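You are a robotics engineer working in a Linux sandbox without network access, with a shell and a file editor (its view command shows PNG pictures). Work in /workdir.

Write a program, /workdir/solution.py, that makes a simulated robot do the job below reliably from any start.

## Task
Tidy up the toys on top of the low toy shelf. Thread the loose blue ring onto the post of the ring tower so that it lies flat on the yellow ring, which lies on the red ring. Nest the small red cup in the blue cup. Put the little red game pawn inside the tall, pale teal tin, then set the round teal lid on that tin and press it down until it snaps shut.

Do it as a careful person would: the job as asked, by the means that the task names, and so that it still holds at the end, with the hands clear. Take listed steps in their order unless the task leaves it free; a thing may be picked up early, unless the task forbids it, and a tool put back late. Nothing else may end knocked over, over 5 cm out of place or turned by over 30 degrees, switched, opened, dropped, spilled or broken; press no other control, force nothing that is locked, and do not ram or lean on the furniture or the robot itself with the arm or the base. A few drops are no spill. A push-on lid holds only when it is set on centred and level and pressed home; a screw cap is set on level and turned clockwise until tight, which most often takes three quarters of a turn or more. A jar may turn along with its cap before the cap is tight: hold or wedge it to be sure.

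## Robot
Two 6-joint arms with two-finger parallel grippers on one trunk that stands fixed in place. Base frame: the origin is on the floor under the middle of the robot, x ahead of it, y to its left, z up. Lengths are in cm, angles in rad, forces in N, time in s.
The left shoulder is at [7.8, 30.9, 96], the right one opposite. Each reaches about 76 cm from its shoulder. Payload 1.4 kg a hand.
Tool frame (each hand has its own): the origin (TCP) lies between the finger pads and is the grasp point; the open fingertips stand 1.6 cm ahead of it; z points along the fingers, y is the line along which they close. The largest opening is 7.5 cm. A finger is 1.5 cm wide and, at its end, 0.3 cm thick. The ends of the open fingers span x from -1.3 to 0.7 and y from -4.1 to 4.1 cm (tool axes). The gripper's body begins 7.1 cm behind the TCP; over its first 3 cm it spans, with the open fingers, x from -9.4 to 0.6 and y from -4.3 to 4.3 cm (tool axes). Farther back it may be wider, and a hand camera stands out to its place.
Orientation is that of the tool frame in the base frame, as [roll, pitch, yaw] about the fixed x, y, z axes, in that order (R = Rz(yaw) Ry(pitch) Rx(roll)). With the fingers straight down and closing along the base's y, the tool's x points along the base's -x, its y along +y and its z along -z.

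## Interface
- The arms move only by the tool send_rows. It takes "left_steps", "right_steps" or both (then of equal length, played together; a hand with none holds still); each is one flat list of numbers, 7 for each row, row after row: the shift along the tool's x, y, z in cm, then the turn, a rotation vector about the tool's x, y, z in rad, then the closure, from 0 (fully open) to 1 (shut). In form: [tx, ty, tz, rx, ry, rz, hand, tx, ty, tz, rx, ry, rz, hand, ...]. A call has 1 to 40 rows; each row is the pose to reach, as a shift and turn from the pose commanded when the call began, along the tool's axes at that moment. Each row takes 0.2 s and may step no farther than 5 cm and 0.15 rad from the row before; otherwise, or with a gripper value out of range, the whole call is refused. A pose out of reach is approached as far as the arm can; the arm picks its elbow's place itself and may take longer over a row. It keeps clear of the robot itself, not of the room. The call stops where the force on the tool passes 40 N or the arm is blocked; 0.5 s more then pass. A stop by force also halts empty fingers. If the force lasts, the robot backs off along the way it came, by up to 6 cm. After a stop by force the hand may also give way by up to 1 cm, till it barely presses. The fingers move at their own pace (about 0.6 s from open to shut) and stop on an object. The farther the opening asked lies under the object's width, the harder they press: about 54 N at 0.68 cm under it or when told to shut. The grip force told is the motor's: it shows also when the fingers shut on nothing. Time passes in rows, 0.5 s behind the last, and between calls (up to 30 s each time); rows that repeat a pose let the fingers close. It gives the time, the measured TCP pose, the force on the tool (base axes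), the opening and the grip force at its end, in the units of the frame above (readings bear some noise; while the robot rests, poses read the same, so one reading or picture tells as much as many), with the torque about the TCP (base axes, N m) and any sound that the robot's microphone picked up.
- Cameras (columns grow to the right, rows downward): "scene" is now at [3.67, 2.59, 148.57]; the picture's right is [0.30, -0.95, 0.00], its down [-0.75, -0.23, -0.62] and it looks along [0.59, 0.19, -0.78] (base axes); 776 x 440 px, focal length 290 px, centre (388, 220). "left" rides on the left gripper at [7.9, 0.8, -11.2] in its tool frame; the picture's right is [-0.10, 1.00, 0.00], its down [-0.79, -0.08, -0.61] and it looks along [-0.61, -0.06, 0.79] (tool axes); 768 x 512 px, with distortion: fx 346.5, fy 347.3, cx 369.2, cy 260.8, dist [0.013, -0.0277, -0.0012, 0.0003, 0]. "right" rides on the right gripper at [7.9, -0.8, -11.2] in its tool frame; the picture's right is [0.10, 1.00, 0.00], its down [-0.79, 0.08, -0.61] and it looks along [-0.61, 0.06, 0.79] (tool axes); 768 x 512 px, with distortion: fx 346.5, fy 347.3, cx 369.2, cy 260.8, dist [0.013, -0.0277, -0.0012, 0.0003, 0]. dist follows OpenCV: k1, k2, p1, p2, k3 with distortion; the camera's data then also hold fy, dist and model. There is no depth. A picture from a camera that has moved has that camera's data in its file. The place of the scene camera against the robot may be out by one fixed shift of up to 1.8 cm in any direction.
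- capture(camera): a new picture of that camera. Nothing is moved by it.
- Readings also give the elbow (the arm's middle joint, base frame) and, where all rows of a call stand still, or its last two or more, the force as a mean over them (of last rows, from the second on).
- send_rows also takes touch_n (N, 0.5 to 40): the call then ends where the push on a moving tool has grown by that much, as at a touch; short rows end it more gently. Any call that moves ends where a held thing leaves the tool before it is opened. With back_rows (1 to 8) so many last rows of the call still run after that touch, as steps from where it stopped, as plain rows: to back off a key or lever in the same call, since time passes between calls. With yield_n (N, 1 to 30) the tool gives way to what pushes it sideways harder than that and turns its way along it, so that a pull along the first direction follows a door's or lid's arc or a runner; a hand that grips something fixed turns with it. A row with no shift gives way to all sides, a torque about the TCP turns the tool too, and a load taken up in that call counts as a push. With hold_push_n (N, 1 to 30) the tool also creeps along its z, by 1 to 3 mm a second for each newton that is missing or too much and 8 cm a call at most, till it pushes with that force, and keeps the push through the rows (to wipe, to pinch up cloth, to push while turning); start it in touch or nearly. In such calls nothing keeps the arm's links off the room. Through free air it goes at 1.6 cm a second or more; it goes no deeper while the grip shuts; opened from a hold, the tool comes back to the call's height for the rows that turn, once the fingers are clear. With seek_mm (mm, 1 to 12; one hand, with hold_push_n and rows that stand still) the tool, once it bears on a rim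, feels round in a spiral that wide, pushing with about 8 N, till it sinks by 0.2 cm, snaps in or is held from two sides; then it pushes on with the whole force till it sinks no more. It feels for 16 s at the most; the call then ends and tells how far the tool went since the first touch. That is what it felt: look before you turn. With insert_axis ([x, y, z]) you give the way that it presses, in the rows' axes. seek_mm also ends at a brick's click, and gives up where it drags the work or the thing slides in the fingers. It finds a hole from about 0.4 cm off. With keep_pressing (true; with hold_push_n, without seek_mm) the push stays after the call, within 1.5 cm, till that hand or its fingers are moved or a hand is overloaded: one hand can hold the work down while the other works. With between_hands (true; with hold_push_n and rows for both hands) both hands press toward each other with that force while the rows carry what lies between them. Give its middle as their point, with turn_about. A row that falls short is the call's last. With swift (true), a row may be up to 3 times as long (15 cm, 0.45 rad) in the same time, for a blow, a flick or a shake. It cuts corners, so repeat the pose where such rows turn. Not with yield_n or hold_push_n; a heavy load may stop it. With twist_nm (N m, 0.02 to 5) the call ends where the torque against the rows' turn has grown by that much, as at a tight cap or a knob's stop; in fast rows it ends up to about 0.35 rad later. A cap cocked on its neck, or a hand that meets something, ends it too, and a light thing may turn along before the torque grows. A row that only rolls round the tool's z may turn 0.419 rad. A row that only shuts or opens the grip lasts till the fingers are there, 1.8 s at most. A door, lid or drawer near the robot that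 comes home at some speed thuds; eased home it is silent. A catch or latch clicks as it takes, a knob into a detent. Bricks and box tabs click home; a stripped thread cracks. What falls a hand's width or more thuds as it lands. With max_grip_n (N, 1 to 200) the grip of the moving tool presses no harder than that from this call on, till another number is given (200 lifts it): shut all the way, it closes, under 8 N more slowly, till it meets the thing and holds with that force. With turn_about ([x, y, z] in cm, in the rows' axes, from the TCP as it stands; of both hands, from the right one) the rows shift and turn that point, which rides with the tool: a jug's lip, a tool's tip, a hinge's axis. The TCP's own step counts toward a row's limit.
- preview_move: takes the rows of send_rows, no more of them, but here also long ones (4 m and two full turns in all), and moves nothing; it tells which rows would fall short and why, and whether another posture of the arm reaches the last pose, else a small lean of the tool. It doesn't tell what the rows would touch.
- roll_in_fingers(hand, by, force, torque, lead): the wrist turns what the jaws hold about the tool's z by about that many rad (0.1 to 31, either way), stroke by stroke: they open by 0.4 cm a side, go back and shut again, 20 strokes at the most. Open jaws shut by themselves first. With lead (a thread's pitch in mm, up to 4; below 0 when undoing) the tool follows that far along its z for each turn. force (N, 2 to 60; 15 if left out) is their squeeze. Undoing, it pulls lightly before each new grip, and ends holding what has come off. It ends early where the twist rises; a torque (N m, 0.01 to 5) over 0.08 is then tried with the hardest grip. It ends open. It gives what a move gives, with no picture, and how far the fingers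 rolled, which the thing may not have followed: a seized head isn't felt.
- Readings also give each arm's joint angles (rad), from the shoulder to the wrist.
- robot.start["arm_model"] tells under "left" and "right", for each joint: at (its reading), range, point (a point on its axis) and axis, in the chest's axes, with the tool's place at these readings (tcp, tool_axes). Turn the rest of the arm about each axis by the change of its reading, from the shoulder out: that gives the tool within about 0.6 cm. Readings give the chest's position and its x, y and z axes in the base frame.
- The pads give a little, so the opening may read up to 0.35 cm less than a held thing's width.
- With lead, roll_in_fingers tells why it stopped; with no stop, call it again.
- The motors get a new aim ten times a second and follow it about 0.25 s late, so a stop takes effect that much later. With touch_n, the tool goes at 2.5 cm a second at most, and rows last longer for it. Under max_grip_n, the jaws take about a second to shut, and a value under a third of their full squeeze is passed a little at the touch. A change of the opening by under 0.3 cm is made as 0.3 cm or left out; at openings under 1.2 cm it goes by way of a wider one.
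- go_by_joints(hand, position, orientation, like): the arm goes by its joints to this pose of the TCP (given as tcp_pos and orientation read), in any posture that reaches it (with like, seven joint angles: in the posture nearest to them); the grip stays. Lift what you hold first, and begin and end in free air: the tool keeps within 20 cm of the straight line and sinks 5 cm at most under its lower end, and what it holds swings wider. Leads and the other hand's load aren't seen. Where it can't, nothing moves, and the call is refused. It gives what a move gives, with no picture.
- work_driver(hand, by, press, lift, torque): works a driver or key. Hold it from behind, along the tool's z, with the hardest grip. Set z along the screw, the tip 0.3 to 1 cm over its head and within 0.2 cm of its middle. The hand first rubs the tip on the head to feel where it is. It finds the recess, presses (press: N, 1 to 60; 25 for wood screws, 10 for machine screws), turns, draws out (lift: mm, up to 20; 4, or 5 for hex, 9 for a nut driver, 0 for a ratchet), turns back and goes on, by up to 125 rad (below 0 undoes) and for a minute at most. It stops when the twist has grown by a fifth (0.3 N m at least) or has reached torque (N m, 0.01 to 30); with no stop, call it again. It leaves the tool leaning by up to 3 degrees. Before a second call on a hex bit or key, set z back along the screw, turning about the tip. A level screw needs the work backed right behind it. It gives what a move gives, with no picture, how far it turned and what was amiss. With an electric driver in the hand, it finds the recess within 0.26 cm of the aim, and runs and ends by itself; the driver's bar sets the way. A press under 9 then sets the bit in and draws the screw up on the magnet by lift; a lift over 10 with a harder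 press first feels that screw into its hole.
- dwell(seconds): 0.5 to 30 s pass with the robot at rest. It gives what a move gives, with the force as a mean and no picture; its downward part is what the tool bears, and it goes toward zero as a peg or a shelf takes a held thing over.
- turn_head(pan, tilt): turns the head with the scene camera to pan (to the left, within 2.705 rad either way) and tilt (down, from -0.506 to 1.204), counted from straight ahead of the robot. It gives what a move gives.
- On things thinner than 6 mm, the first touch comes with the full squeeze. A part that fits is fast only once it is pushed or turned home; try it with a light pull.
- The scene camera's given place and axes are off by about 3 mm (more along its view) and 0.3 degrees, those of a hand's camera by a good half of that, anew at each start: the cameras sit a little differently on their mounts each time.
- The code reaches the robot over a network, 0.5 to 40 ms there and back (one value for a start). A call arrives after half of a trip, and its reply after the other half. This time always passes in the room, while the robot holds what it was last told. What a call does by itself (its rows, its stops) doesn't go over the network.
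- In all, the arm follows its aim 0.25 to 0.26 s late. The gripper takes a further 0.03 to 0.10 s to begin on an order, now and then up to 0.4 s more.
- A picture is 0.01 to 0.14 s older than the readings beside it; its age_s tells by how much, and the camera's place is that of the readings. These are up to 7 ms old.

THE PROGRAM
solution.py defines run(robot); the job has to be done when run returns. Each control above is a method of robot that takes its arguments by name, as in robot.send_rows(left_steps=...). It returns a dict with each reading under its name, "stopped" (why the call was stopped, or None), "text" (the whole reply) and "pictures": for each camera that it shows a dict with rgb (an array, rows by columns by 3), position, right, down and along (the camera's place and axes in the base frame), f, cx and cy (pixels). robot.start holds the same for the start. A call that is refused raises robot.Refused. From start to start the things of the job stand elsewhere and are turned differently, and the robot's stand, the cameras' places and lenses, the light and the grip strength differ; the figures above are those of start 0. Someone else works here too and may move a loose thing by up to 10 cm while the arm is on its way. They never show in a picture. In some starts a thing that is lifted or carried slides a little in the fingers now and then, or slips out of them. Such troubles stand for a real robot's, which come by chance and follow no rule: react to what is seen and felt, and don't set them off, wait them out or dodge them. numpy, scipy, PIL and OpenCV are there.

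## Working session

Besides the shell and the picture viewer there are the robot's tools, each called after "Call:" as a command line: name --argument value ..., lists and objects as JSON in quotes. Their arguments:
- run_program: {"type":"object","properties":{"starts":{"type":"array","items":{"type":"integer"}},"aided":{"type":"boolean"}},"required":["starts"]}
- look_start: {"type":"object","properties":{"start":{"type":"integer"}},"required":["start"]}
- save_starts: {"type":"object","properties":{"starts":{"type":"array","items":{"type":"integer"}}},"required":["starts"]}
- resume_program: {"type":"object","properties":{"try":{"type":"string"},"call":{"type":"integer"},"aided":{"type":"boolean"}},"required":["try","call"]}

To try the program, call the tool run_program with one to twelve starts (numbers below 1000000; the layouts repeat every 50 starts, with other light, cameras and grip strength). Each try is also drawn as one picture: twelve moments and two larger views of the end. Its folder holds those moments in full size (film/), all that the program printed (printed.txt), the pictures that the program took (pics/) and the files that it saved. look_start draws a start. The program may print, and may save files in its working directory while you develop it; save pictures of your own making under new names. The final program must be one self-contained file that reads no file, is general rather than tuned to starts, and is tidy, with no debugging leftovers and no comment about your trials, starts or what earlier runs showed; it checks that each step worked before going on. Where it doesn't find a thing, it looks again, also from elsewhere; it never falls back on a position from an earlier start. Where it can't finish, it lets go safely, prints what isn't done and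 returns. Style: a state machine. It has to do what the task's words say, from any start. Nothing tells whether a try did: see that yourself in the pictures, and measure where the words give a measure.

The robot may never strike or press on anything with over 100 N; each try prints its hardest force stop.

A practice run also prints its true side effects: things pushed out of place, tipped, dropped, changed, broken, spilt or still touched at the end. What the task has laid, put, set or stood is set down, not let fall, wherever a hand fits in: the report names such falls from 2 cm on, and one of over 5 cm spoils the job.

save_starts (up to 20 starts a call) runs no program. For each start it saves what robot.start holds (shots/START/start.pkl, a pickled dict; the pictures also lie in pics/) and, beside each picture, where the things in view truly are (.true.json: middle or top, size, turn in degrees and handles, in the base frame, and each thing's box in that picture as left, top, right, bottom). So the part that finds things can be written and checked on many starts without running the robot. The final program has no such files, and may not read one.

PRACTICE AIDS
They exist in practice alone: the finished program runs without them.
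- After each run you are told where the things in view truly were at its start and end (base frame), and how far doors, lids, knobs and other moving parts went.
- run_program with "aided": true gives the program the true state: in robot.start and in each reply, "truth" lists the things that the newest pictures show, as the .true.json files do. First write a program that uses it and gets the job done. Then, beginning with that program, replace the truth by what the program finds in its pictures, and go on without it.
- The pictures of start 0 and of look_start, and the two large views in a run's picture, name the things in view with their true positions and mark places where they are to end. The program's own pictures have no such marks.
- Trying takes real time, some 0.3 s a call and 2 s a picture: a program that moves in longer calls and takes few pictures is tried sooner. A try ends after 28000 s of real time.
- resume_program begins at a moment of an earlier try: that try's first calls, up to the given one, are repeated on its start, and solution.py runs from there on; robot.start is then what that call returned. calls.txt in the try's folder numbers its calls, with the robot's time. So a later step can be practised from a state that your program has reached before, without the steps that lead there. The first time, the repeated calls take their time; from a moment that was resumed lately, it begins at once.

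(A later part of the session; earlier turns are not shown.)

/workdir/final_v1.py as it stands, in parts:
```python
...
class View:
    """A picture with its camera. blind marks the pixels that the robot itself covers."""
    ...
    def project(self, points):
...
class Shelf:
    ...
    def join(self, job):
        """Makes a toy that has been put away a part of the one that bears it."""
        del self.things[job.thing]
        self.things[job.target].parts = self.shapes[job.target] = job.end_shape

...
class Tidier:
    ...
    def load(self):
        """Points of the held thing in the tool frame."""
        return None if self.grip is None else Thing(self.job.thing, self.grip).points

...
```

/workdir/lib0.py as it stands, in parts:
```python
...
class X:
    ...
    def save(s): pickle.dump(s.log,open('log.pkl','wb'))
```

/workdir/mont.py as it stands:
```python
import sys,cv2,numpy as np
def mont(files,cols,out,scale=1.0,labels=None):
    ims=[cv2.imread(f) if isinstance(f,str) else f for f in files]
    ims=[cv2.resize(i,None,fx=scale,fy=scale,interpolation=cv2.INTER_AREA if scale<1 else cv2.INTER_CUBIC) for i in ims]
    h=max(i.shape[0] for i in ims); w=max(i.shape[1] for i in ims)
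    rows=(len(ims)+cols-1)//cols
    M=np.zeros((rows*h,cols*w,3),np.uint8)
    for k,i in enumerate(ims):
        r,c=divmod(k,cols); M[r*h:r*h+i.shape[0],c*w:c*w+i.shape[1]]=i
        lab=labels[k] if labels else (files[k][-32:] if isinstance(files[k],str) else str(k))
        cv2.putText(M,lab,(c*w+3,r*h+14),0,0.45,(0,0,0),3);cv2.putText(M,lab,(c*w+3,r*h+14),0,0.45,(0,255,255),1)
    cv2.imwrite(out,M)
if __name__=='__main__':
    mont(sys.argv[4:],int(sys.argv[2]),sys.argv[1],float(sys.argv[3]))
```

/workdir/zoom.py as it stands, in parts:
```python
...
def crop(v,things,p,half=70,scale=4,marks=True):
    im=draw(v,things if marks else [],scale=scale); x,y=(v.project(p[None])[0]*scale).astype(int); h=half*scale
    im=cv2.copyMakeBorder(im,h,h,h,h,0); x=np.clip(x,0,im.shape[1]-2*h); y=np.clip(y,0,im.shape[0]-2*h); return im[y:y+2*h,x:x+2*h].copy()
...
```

```bash
cd /workdir && cmp solution.py final_v1.py && cmp solution.py runs/048_start40/solution.py; ls runs/048_start43 runs/048_start43/pics | head -20; tail -30 runs/048_start43/calls.txt | cut -c1-200; for s in 40 41 42 43 44 45 46 47 48 49; do echo $s $(grep -c -i "snap" runs/048_start$s/calls.txt) $(grep -c -i "thud\|left the tool" runs/048_start$s/calls.txt) $(grep -c -i "blocked" runs/048_start$s/calls.txt); done
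```

```text
runs/048_start43:
calls.txt
film
film.png
pics
printed.txt
solution.py

runs/048_start43/pics:
000_left.json
000_left.png
000_right.json
000_right.png
000_scene.json
000_scene.png
010_scene.json
010_scene.png
012_left.json
012_left.png
017_right.json
114 185.2 s capture
115 186.6 s send_rows
116 192.1 s send_rows
117 192.2 s capture
118 193.8 s send_rows
119 193.8 s capture
120 196.0 s send_rows
121 196.1 s capture
122 197.9 s send_rows
123 197.9 s capture
124 199.7 s send_rows
125 201.9 s send_rows
126 201.9 s capture
127 204.5 s send_rows
128 204.6 s capture
129 207.8 s send_rows
130 207.8 s capture
131 209.3 s send_rows
132 209.3 s capture
133 211.2 s send_rows
134 212.9 s send_rows
135 214.7 s send_rows
136 216.4 s send_rows
137 218.4 s send_rows
138 219.9 s send_rows
139 221.9 s send_rows
140 221.9 s capture
141 228.7 s send_rows
142 229.8 s turn_head
143 229.8 s capture
40 0 0 0
41 0 0 0
42 0 0 0
43 0 0 0
44 0 0 0
45 0 0 0
46 0 0 0
47 0 0 0
48 0 0 0
49 0 0 0
```

```bash
cd /workdir && cat > fin.py <<'E'
import glob,cv2,json,sys,numpy as np,re
from mont import mont
from final_v1 import View
ends={40:(55.1,-11.1),41:(66.7,-8.8),42:(63.4,-3.2),43:(58.2,-.6),44:(62.8,-2.4),45:(61.3,-6.4),46:(69.1,-2.9),47:(64.6,-2.8),48:(62.8,-5.1),49:(69.7,1.0)}
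A=[];B=[];L=[]
for s,(x,y) in ends.items():
    r=f'runs/048_start{s}'; P=sorted(glob.glob(r+'/pics/*.png')); sc=[p for p in P if 'scene' in p]; hands=[p for p in P if 'scene' not in p]
    calls=[l.split() for l in open(r+'/calls.txt') if l[0].isdigit()]
    print(s,''.join({'capture':'c','send_rows':'s','turn_head':'h','go_by_joints':'J'}.get(c[3],'?') for c in calls[-34:]))
    im=cv2.imread(sc[-1]); v=View({**json.load(open(sc[-1][:-3]+'json')),'rgb':im}); c=v.project(np.array([[x-4,y+12,75.]]))[0].astype(int)
    A.append(cv2.resize(im[c[1]-50:c[1]+50,c[0]-80:c[0]+80],None,fx=2,fy=2,interpolation=cv2.INTER_CUBIC))
    B.append(cv2.resize(cv2.imread(hands[-1])[0:400,60:700],(320,200),interpolation=cv2.INTER_AREA)); L.append(str(s))
mont(A[:5]+B[:5]+A[5:]+B[5:],5,'v/fin.png',1.0,labels=L[:5]*2+L[5:]*2)
E
python fin.py
```

```text
40 cshcsscscscscsscscscscsssssssscshc
41 scsscscscscscssssJsscscssssssscshc
42 csscscscscsscscscscscssssJsssscshc
43 scshcsscscscscsscscscscssssssscshc
44 shcsscscscscsscscscscscssssssscshc
45 cshcsscscscscsscscscscsssssssscshc
46 ssshcsscscscscsscscscscssssssscshc
47 shcsscscscscsscscscscscssssssscshc
48 csscscscscsscscscscscssssJsssscshc
49 scscscscsscsscscscscsssJsJsssscshc
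```

View /workdir/v/fin.png

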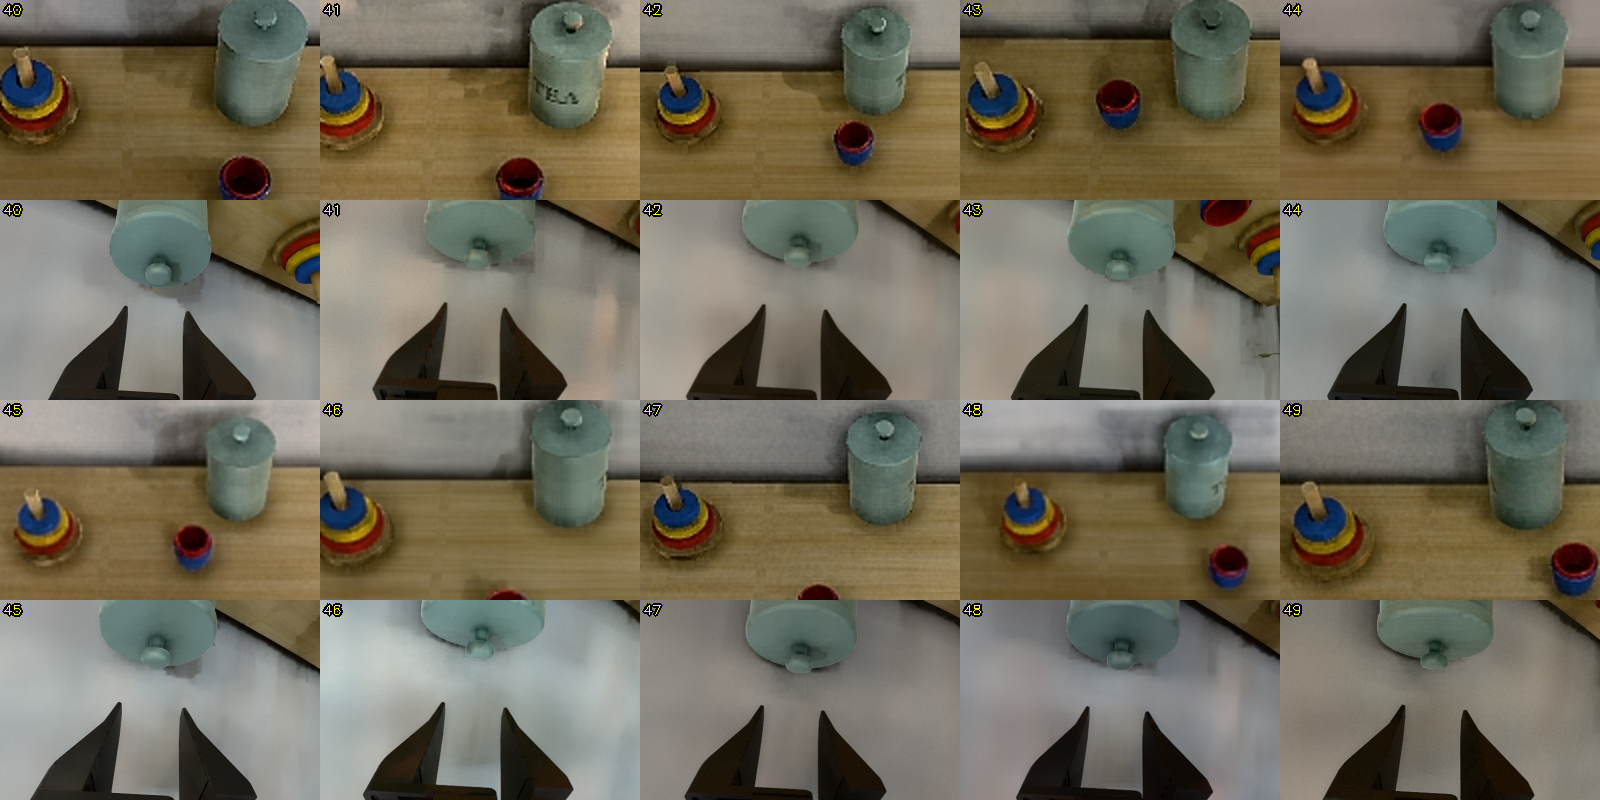

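```bash
cd /workdir; cmp solution.py final_v1.py && echo same; ls runs | tail -15; for s in 43 45 49; do echo == $s; ls runs/048_start$s runs/048_start$s/pics | tr '\n' ' '; echo; cat runs/048_start$s/printed.txt; done
```

```text
same
046_start188
046_start189
046_start200
047_start203
047_start221
048_start40
048_start41
048_start42
048_start43
048_start44
048_start45
048_start46
048_start47
048_start48
048_start49
== 43
runs/048_start43: calls.txt film film.png pics printed.txt solution.py  runs/048_start43/pics: 000_left.json 000_left.png 000_right.json 000_right.png 000_scene.json 000_scene.png 010_scene.json 010_scene.png 012_left.json 012_left.png 017_right.json 017_right.png 023_left.json 023_left.png 025_left.json 025_left.png 027_left.json 027_left.png 031_left.json 031_left.png 033_left.json 033_left.png 036_left.json 036_left.png 038_left.json 038_left.png 040_left.json 040_left.png 044_left.json 044_left.png 047_left.json 047_left.png 049_left.json 049_left.png 052_left.json 052_left.png 057_left.json 057_left.png 062_left.json 062_left.png 067_scene.json 067_scene.png 070_left.json 070_left.png 073_left.json 073_left.png 075_left.json 075_left.png 077_left.json 077_left.png 080_left.json 080_left.png 083_left.json 083_left.png 086_left.json 086_left.png 088_left.json 088_left.png 090_left.json 090_left.png 092_left.json 092_left.png 095_left.json 095_left.png 099_left.json 099_left.png 105_scene.json 105_scene.png 109_right.json 109_right.png 111_right.json 111_right.png 113_right.json 113_right.png 115_right.json 115_right.png 119_right.json 119_right.png 121_right.json 121_right.png 124_right.json 124_right.png 126_right.json 126_right.png 130_right.json 130_right.png 135_right.json 135_right.png 139_scene.json 139_scene.png 142_right.json 142_right.png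 144_right.json 144_right.png 147_right.json 147_right.png 149_right.json 149_right.png 152_right.json 152_right.png 154_right.json 154_right.png 157_right.json 157_right.png 159_right.json 159_right.png 168_right.json 168_right.png 171_scene.json 171_scene.png 
Done: thread the blue ring onto the post
Done: nest the red cup in the blue cup
Done: put the pawn in the tin
Done: press the lid onto the tin
== 45
runs/048_start45: calls.txt film film.png pics printed.txt solution.py  runs/048_start45/pics: 000_left.json 000_left.png 000_right.json 000_right.png 000_scene.json 000_scene.png 010_scene.json 010_scene.png 012_left.json 012_left.png 016_right.json 016_right.png 022_left.json 022_left.png 024_left.json 024_left.png 026_left.json 026_left.png 029_left.json 029_left.png 032_left.json 032_left.png 035_left.json 035_left.png 037_left.json 037_left.png 040_left.json 040_left.png 043_left.json 043_left.png 048_left.json 048_left.png 053_left.json 053_left.png 059_scene.json 059_scene.png 063_left.json 063_left.png 065_left.json 065_left.png 067_left.json 067_left.png 070_left.json 070_left.png 073_left.json 073_left.png 076_left.json 076_left.png 078_left.json 078_left.png 080_left.json 080_left.png 083_left.json 083_left.png 086_left.json 086_left.png 089_left.json 089_left.png 093_left.json 093_left.png 099_scene.json 099_scene.png 103_right.json 103_right.png 105_right.json 105_right.png 107_right.json 107_right.png 109_right.json 109_right.png 113_right.json 113_right.png 115_right.json 115_right.png 118_right.json 118_right.png 120_right.json 120_right.png 124_right.json 124_right.png 129_right.json 129_right.png 133_scene.json 133_scene.png 136_right.json 136_right.png 138_right.json 138_right.png 141_right.json 141_right.png 143_right.json 143_right.png 146_right.json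 146_right.png 148_right.json 148_right.png 151_right.json 151_right.png 153_right.json 153_right.png 163_right.json 163_right.png 166_scene.json 166_scene.png 
Done: thread the blue ring onto the post
Done: nest the red cup in the blue cup
Done: put the pawn in the tin
Done: press the lid onto the tin
== 49
runs/048_start49: calls.txt film film.png pics printed.txt solution.py  runs/048_start49/pics: 000_left.json 000_left.png 000_right.json 000_right.png 000_scene.json 000_scene.png 010_scene.json 010_scene.png 012_left.json 012_left.png 016_right.json 016_right.png 022_left.json 022_left.png 024_left.json 024_left.png 026_left.json 026_left.png 029_left.json 029_left.png 032_left.json 032_left.png 035_left.json 035_left.png 037_left.json 037_left.png 040_left.json 040_left.png 045_left.json 045_left.png 050_left.json 050_left.png 055_scene.json 055_scene.png 059_right.json 059_right.png 061_right.json 061_right.png 063_right.json 063_right.png 066_right.json 066_right.png 069_right.json 069_right.png 072_right.json 072_right.png 074_right.json 074_right.png 076_right.json 076_right.png 079_right.json 079_right.png 082_right.json 082_right.png 085_right.json 085_right.png 089_right.json 089_right.png 095_scene.json 095_scene.png 099_right.json 099_right.png 101_right.json 101_right.png 103_right.json 103_right.png 105_right.json 105_right.png 109_right.json 109_right.png 111_right.json 111_right.png 114_right.json 114_right.png 116_right.json 116_right.png 119_right.json 119_right.png 124_right.json 124_right.png 128_scene.json 128_scene.png 131_right.json 131_right.png 133_right.json 133_right.png 136_right.json 136_right.png 138_right.json 138_right.png 141_right.json 141_right.png 146_right.json 146_right.png 154_scene.json 154_scene.png 157_right.json 157_right.png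 159_right.json 159_right.png 162_right.json 162_right.png 164_right.json 164_right.png 167_right.json 167_right.png 170_right.json 170_right.png 173_right.json 173_right.png 175_right.json 175_right.png 177_right.json 177_right.png 189_right.json 189_right.png 193_scene.json 193_scene.png 
Done: thread the blue ring onto the post
Done: nest the red cup in the blue cup
Done: put the pawn in the tin
Done: press the lid onto the tin
```

```bash
cd /workdir; cat > /tmp/m.py <<'E'
from PIL import Image, ImageDraw
rows={43:['126_right','130_right','135_right','139_scene'],45:['120_right','124_right','129_right','133_scene'],49:['116_right','119_right','124_right','128_scene']}
W,H=512,341
M=Image.new('RGB',(W*4,H*3))
for i,(s,l) in enumerate(rows.items()):
    for j,n in enumerate(l):
        im=Image.open(f'runs/048_start{s}/pics/{n}.png').convert('RGB').resize((W,H))
        ImageDraw.Draw(im).text((5,5),f'{s} {n}',fill=(255,255,0))
        M.paste(im,(j*W,i*H))
M.save('v/pawncheck.png')
E
python3 /tmp/m.py; sed -n 118,175p runs/048_start49/calls.txt | cut -c1-200
```

```text
118 190.9 s send_rows
119 195.4 s send_rows
120 197.6 s send_rows
121 197.6 s capture
122 200.4 s send_rows
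123 201.5 s send_rows
124 204.2 s send_rows
125 205.9 s send_rows
126 212.7 s send_rows
127 213.7 s turn_head
128 213.7 s capture
129 214.8 s send_rows
130 221.8 s send_rows
131 221.8 s capture
132 223.5 s send_rows
133 223.5 s capture
134 225.7 s send_rows
135 225.7 s capture
136 227.5 s send_rows
137 227.5 s capture
138 229.6 s send_rows
139 231.3 s send_rows
140 231.3 s capture
141 233.2 s send_rows
142 235.3 s send_rows
143 235.3 s capture
144 237.9 s send_rows
145 237.9 s capture
146 242.3 s send_rows
147 242.3 s capture
148 243.5 s send_rows
149 243.5 s capture
150 245.9 s send_rows
151 247.6 s send_rows
152 249.8 s send_rows
153 250.6 s go_by_joints
154 252.8 s send_rows
155 253.5 s go_by_joints
156 255.2 s send_rows
157 257.2 s send_rows
158 258.9 s send_rows
159 261.2 s send_rows
160 261.2 s capture
161 268.8 s send_rows
162 269.8 s turn_head
163 269.8 s capture
```

View /workdir/v/pawncheck.png

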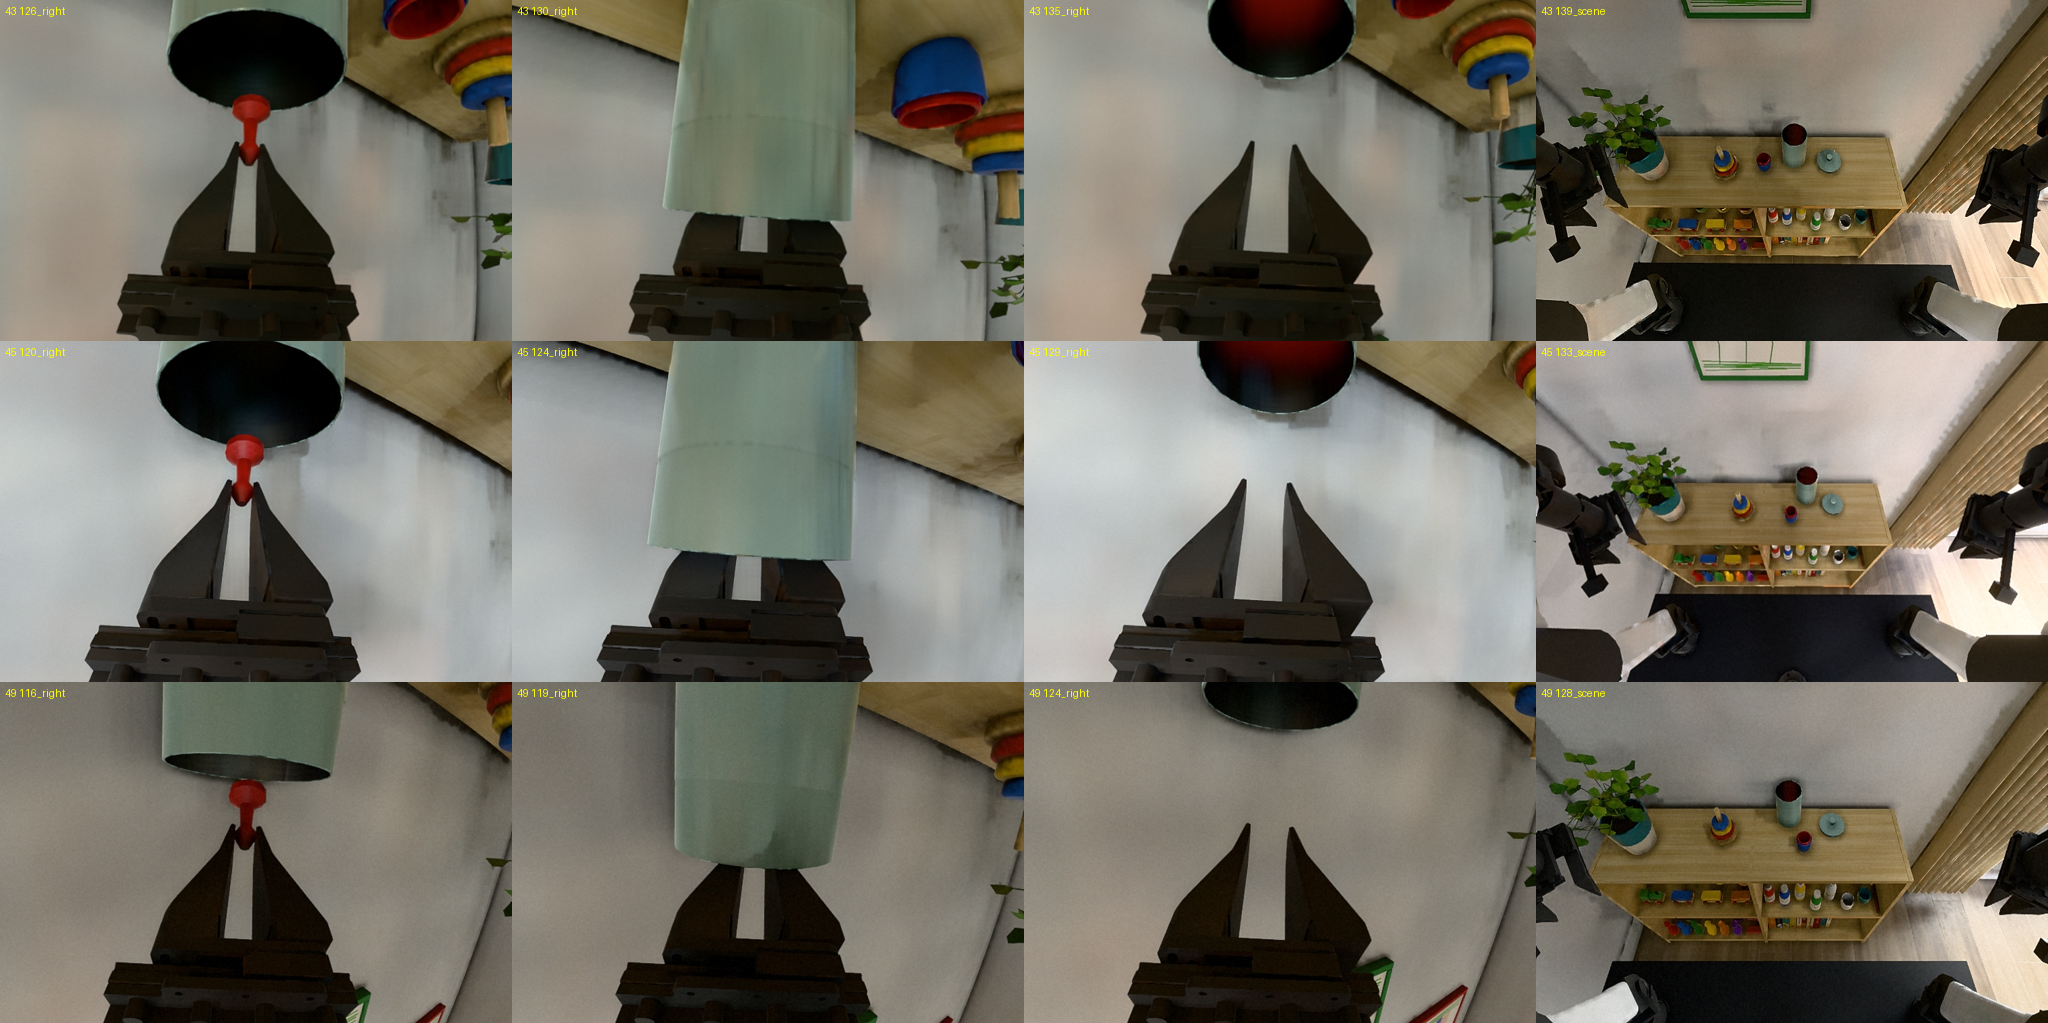

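```bash
cd /workdir; python3 -m py_compile solution.py && echo compiles; grep -nEi 'open\(|truth|pickle|imwrite|\.save\(|debug|trial|earlier run|start [0-9]+|import ' solution.py | head -30; cat > /tmp/m2.py <<'E'
from PIL import Image, ImageDraw
import glob
W,H=776,440
M=Image.new('RGB',(W*3,H*2))
for i,s in enumerate((203,221)):
    sc=sorted(glob.glob(f'runs/047_start{s}/pics/*_scene.png'))
    hd=sorted(glob.glob(f'runs/047_start{s}/pics/*_right.png')+glob.glob(f'runs/047_start{s}/pics/*_left.png'))
    for j,p in enumerate((sc[-2],hd[-1],sc[-1])):
        im=Image.open(p).convert('RGB')
        if 'scene' in p: im=im.crop((194,110,582,330))
        im=im.resize((W,H),Image.LANCZOS)
        ImageDraw.Draw(im).text((5,5),p,fill=(255,255,0))
        M.paste(im,(j*W,i*H))
M.save('v/fin2.png')
E
python3 /tmp/m2.py; cat runs/047_start203/printed.txt runs/047_start221/printed.txt
```

```text
compiles
5:from collections import Counter
6:from contextlib import suppress
7:from dataclasses import dataclass, field, replace
8:from enum import Enum, auto
9:from functools import cache
11:import cv2
12:import numpy as np
13:from scipy.linalg import block_diag
14:from scipy.spatial.transform import Rotation
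Done: thread the blue ring onto the post
Done: nest the red cup in the blue cup
Done: put the pawn in the tin
Done: press the lid onto the tin
Done: thread the blue ring onto the post
Done: nest the red cup in the blue cup
Done: put the pawn in the tin
Done: press the lid onto the tin
```

View /workdir/v/fin2.png

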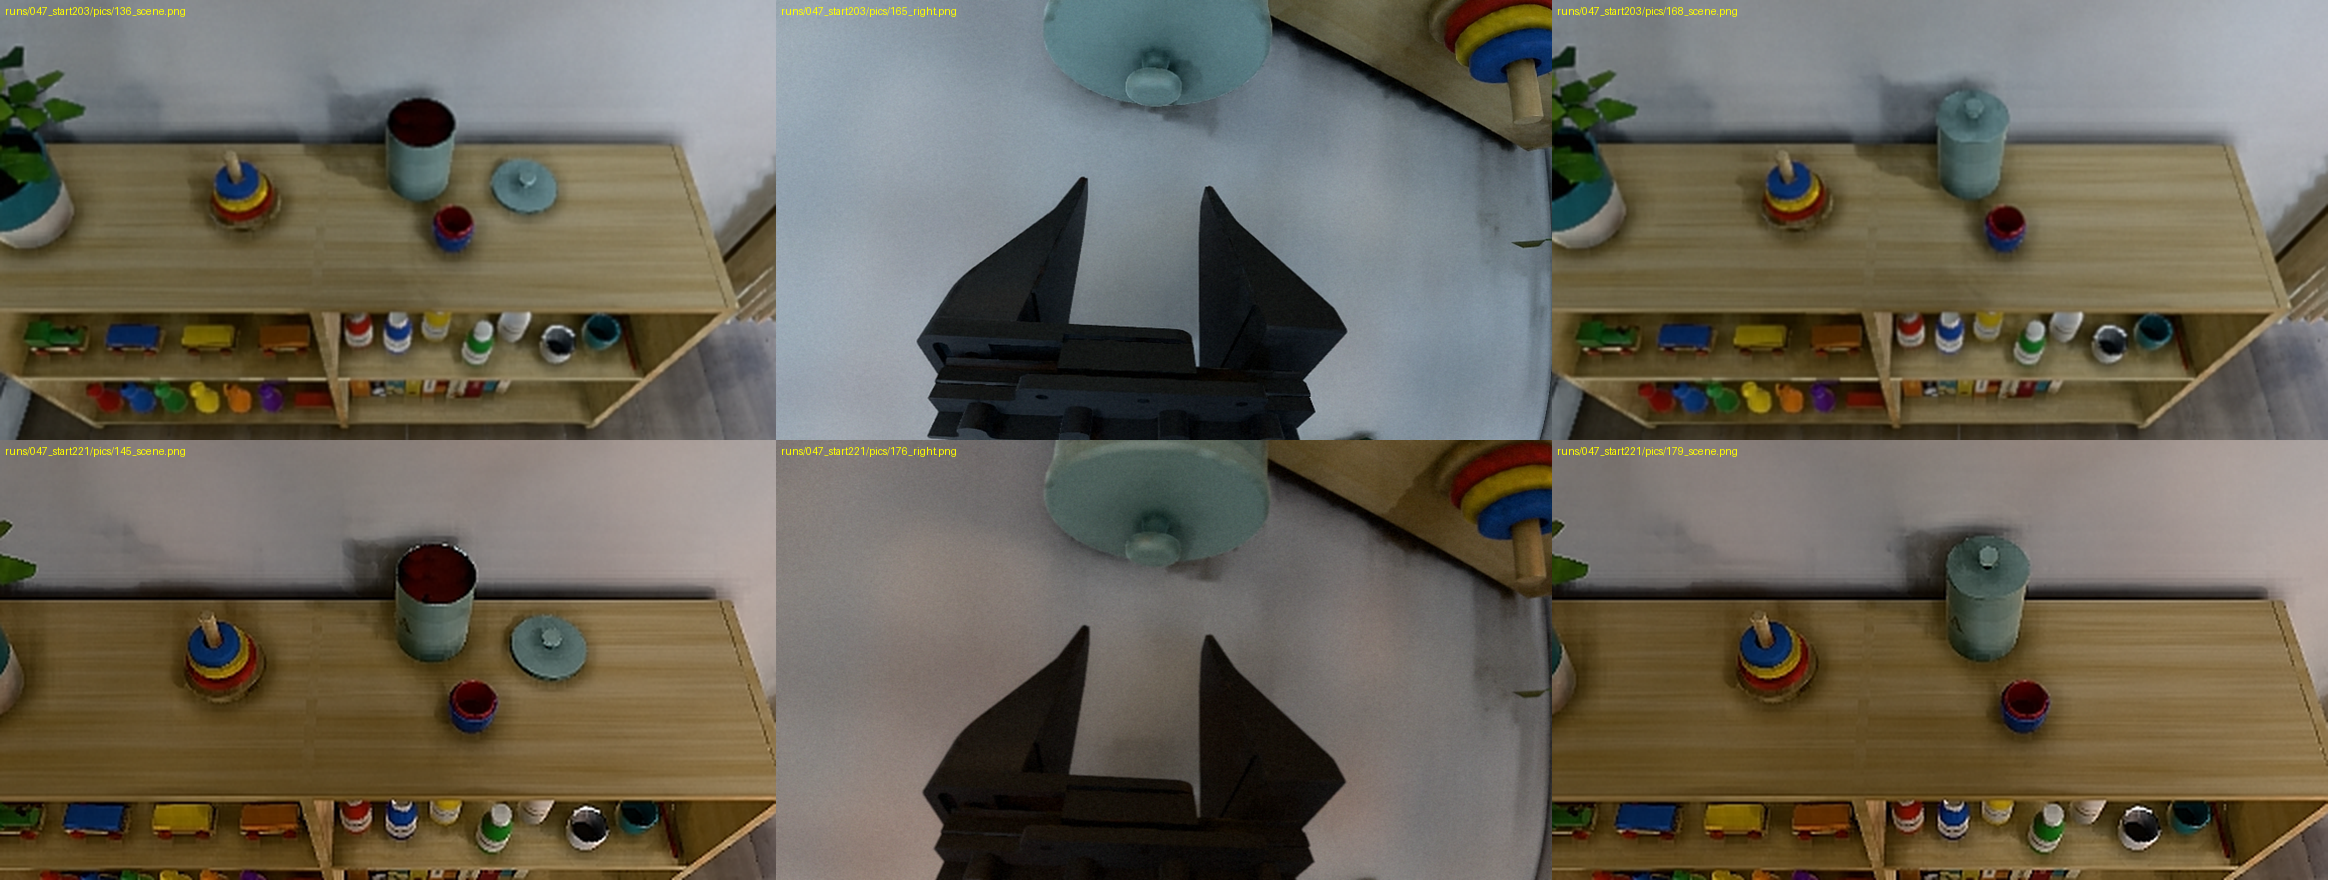

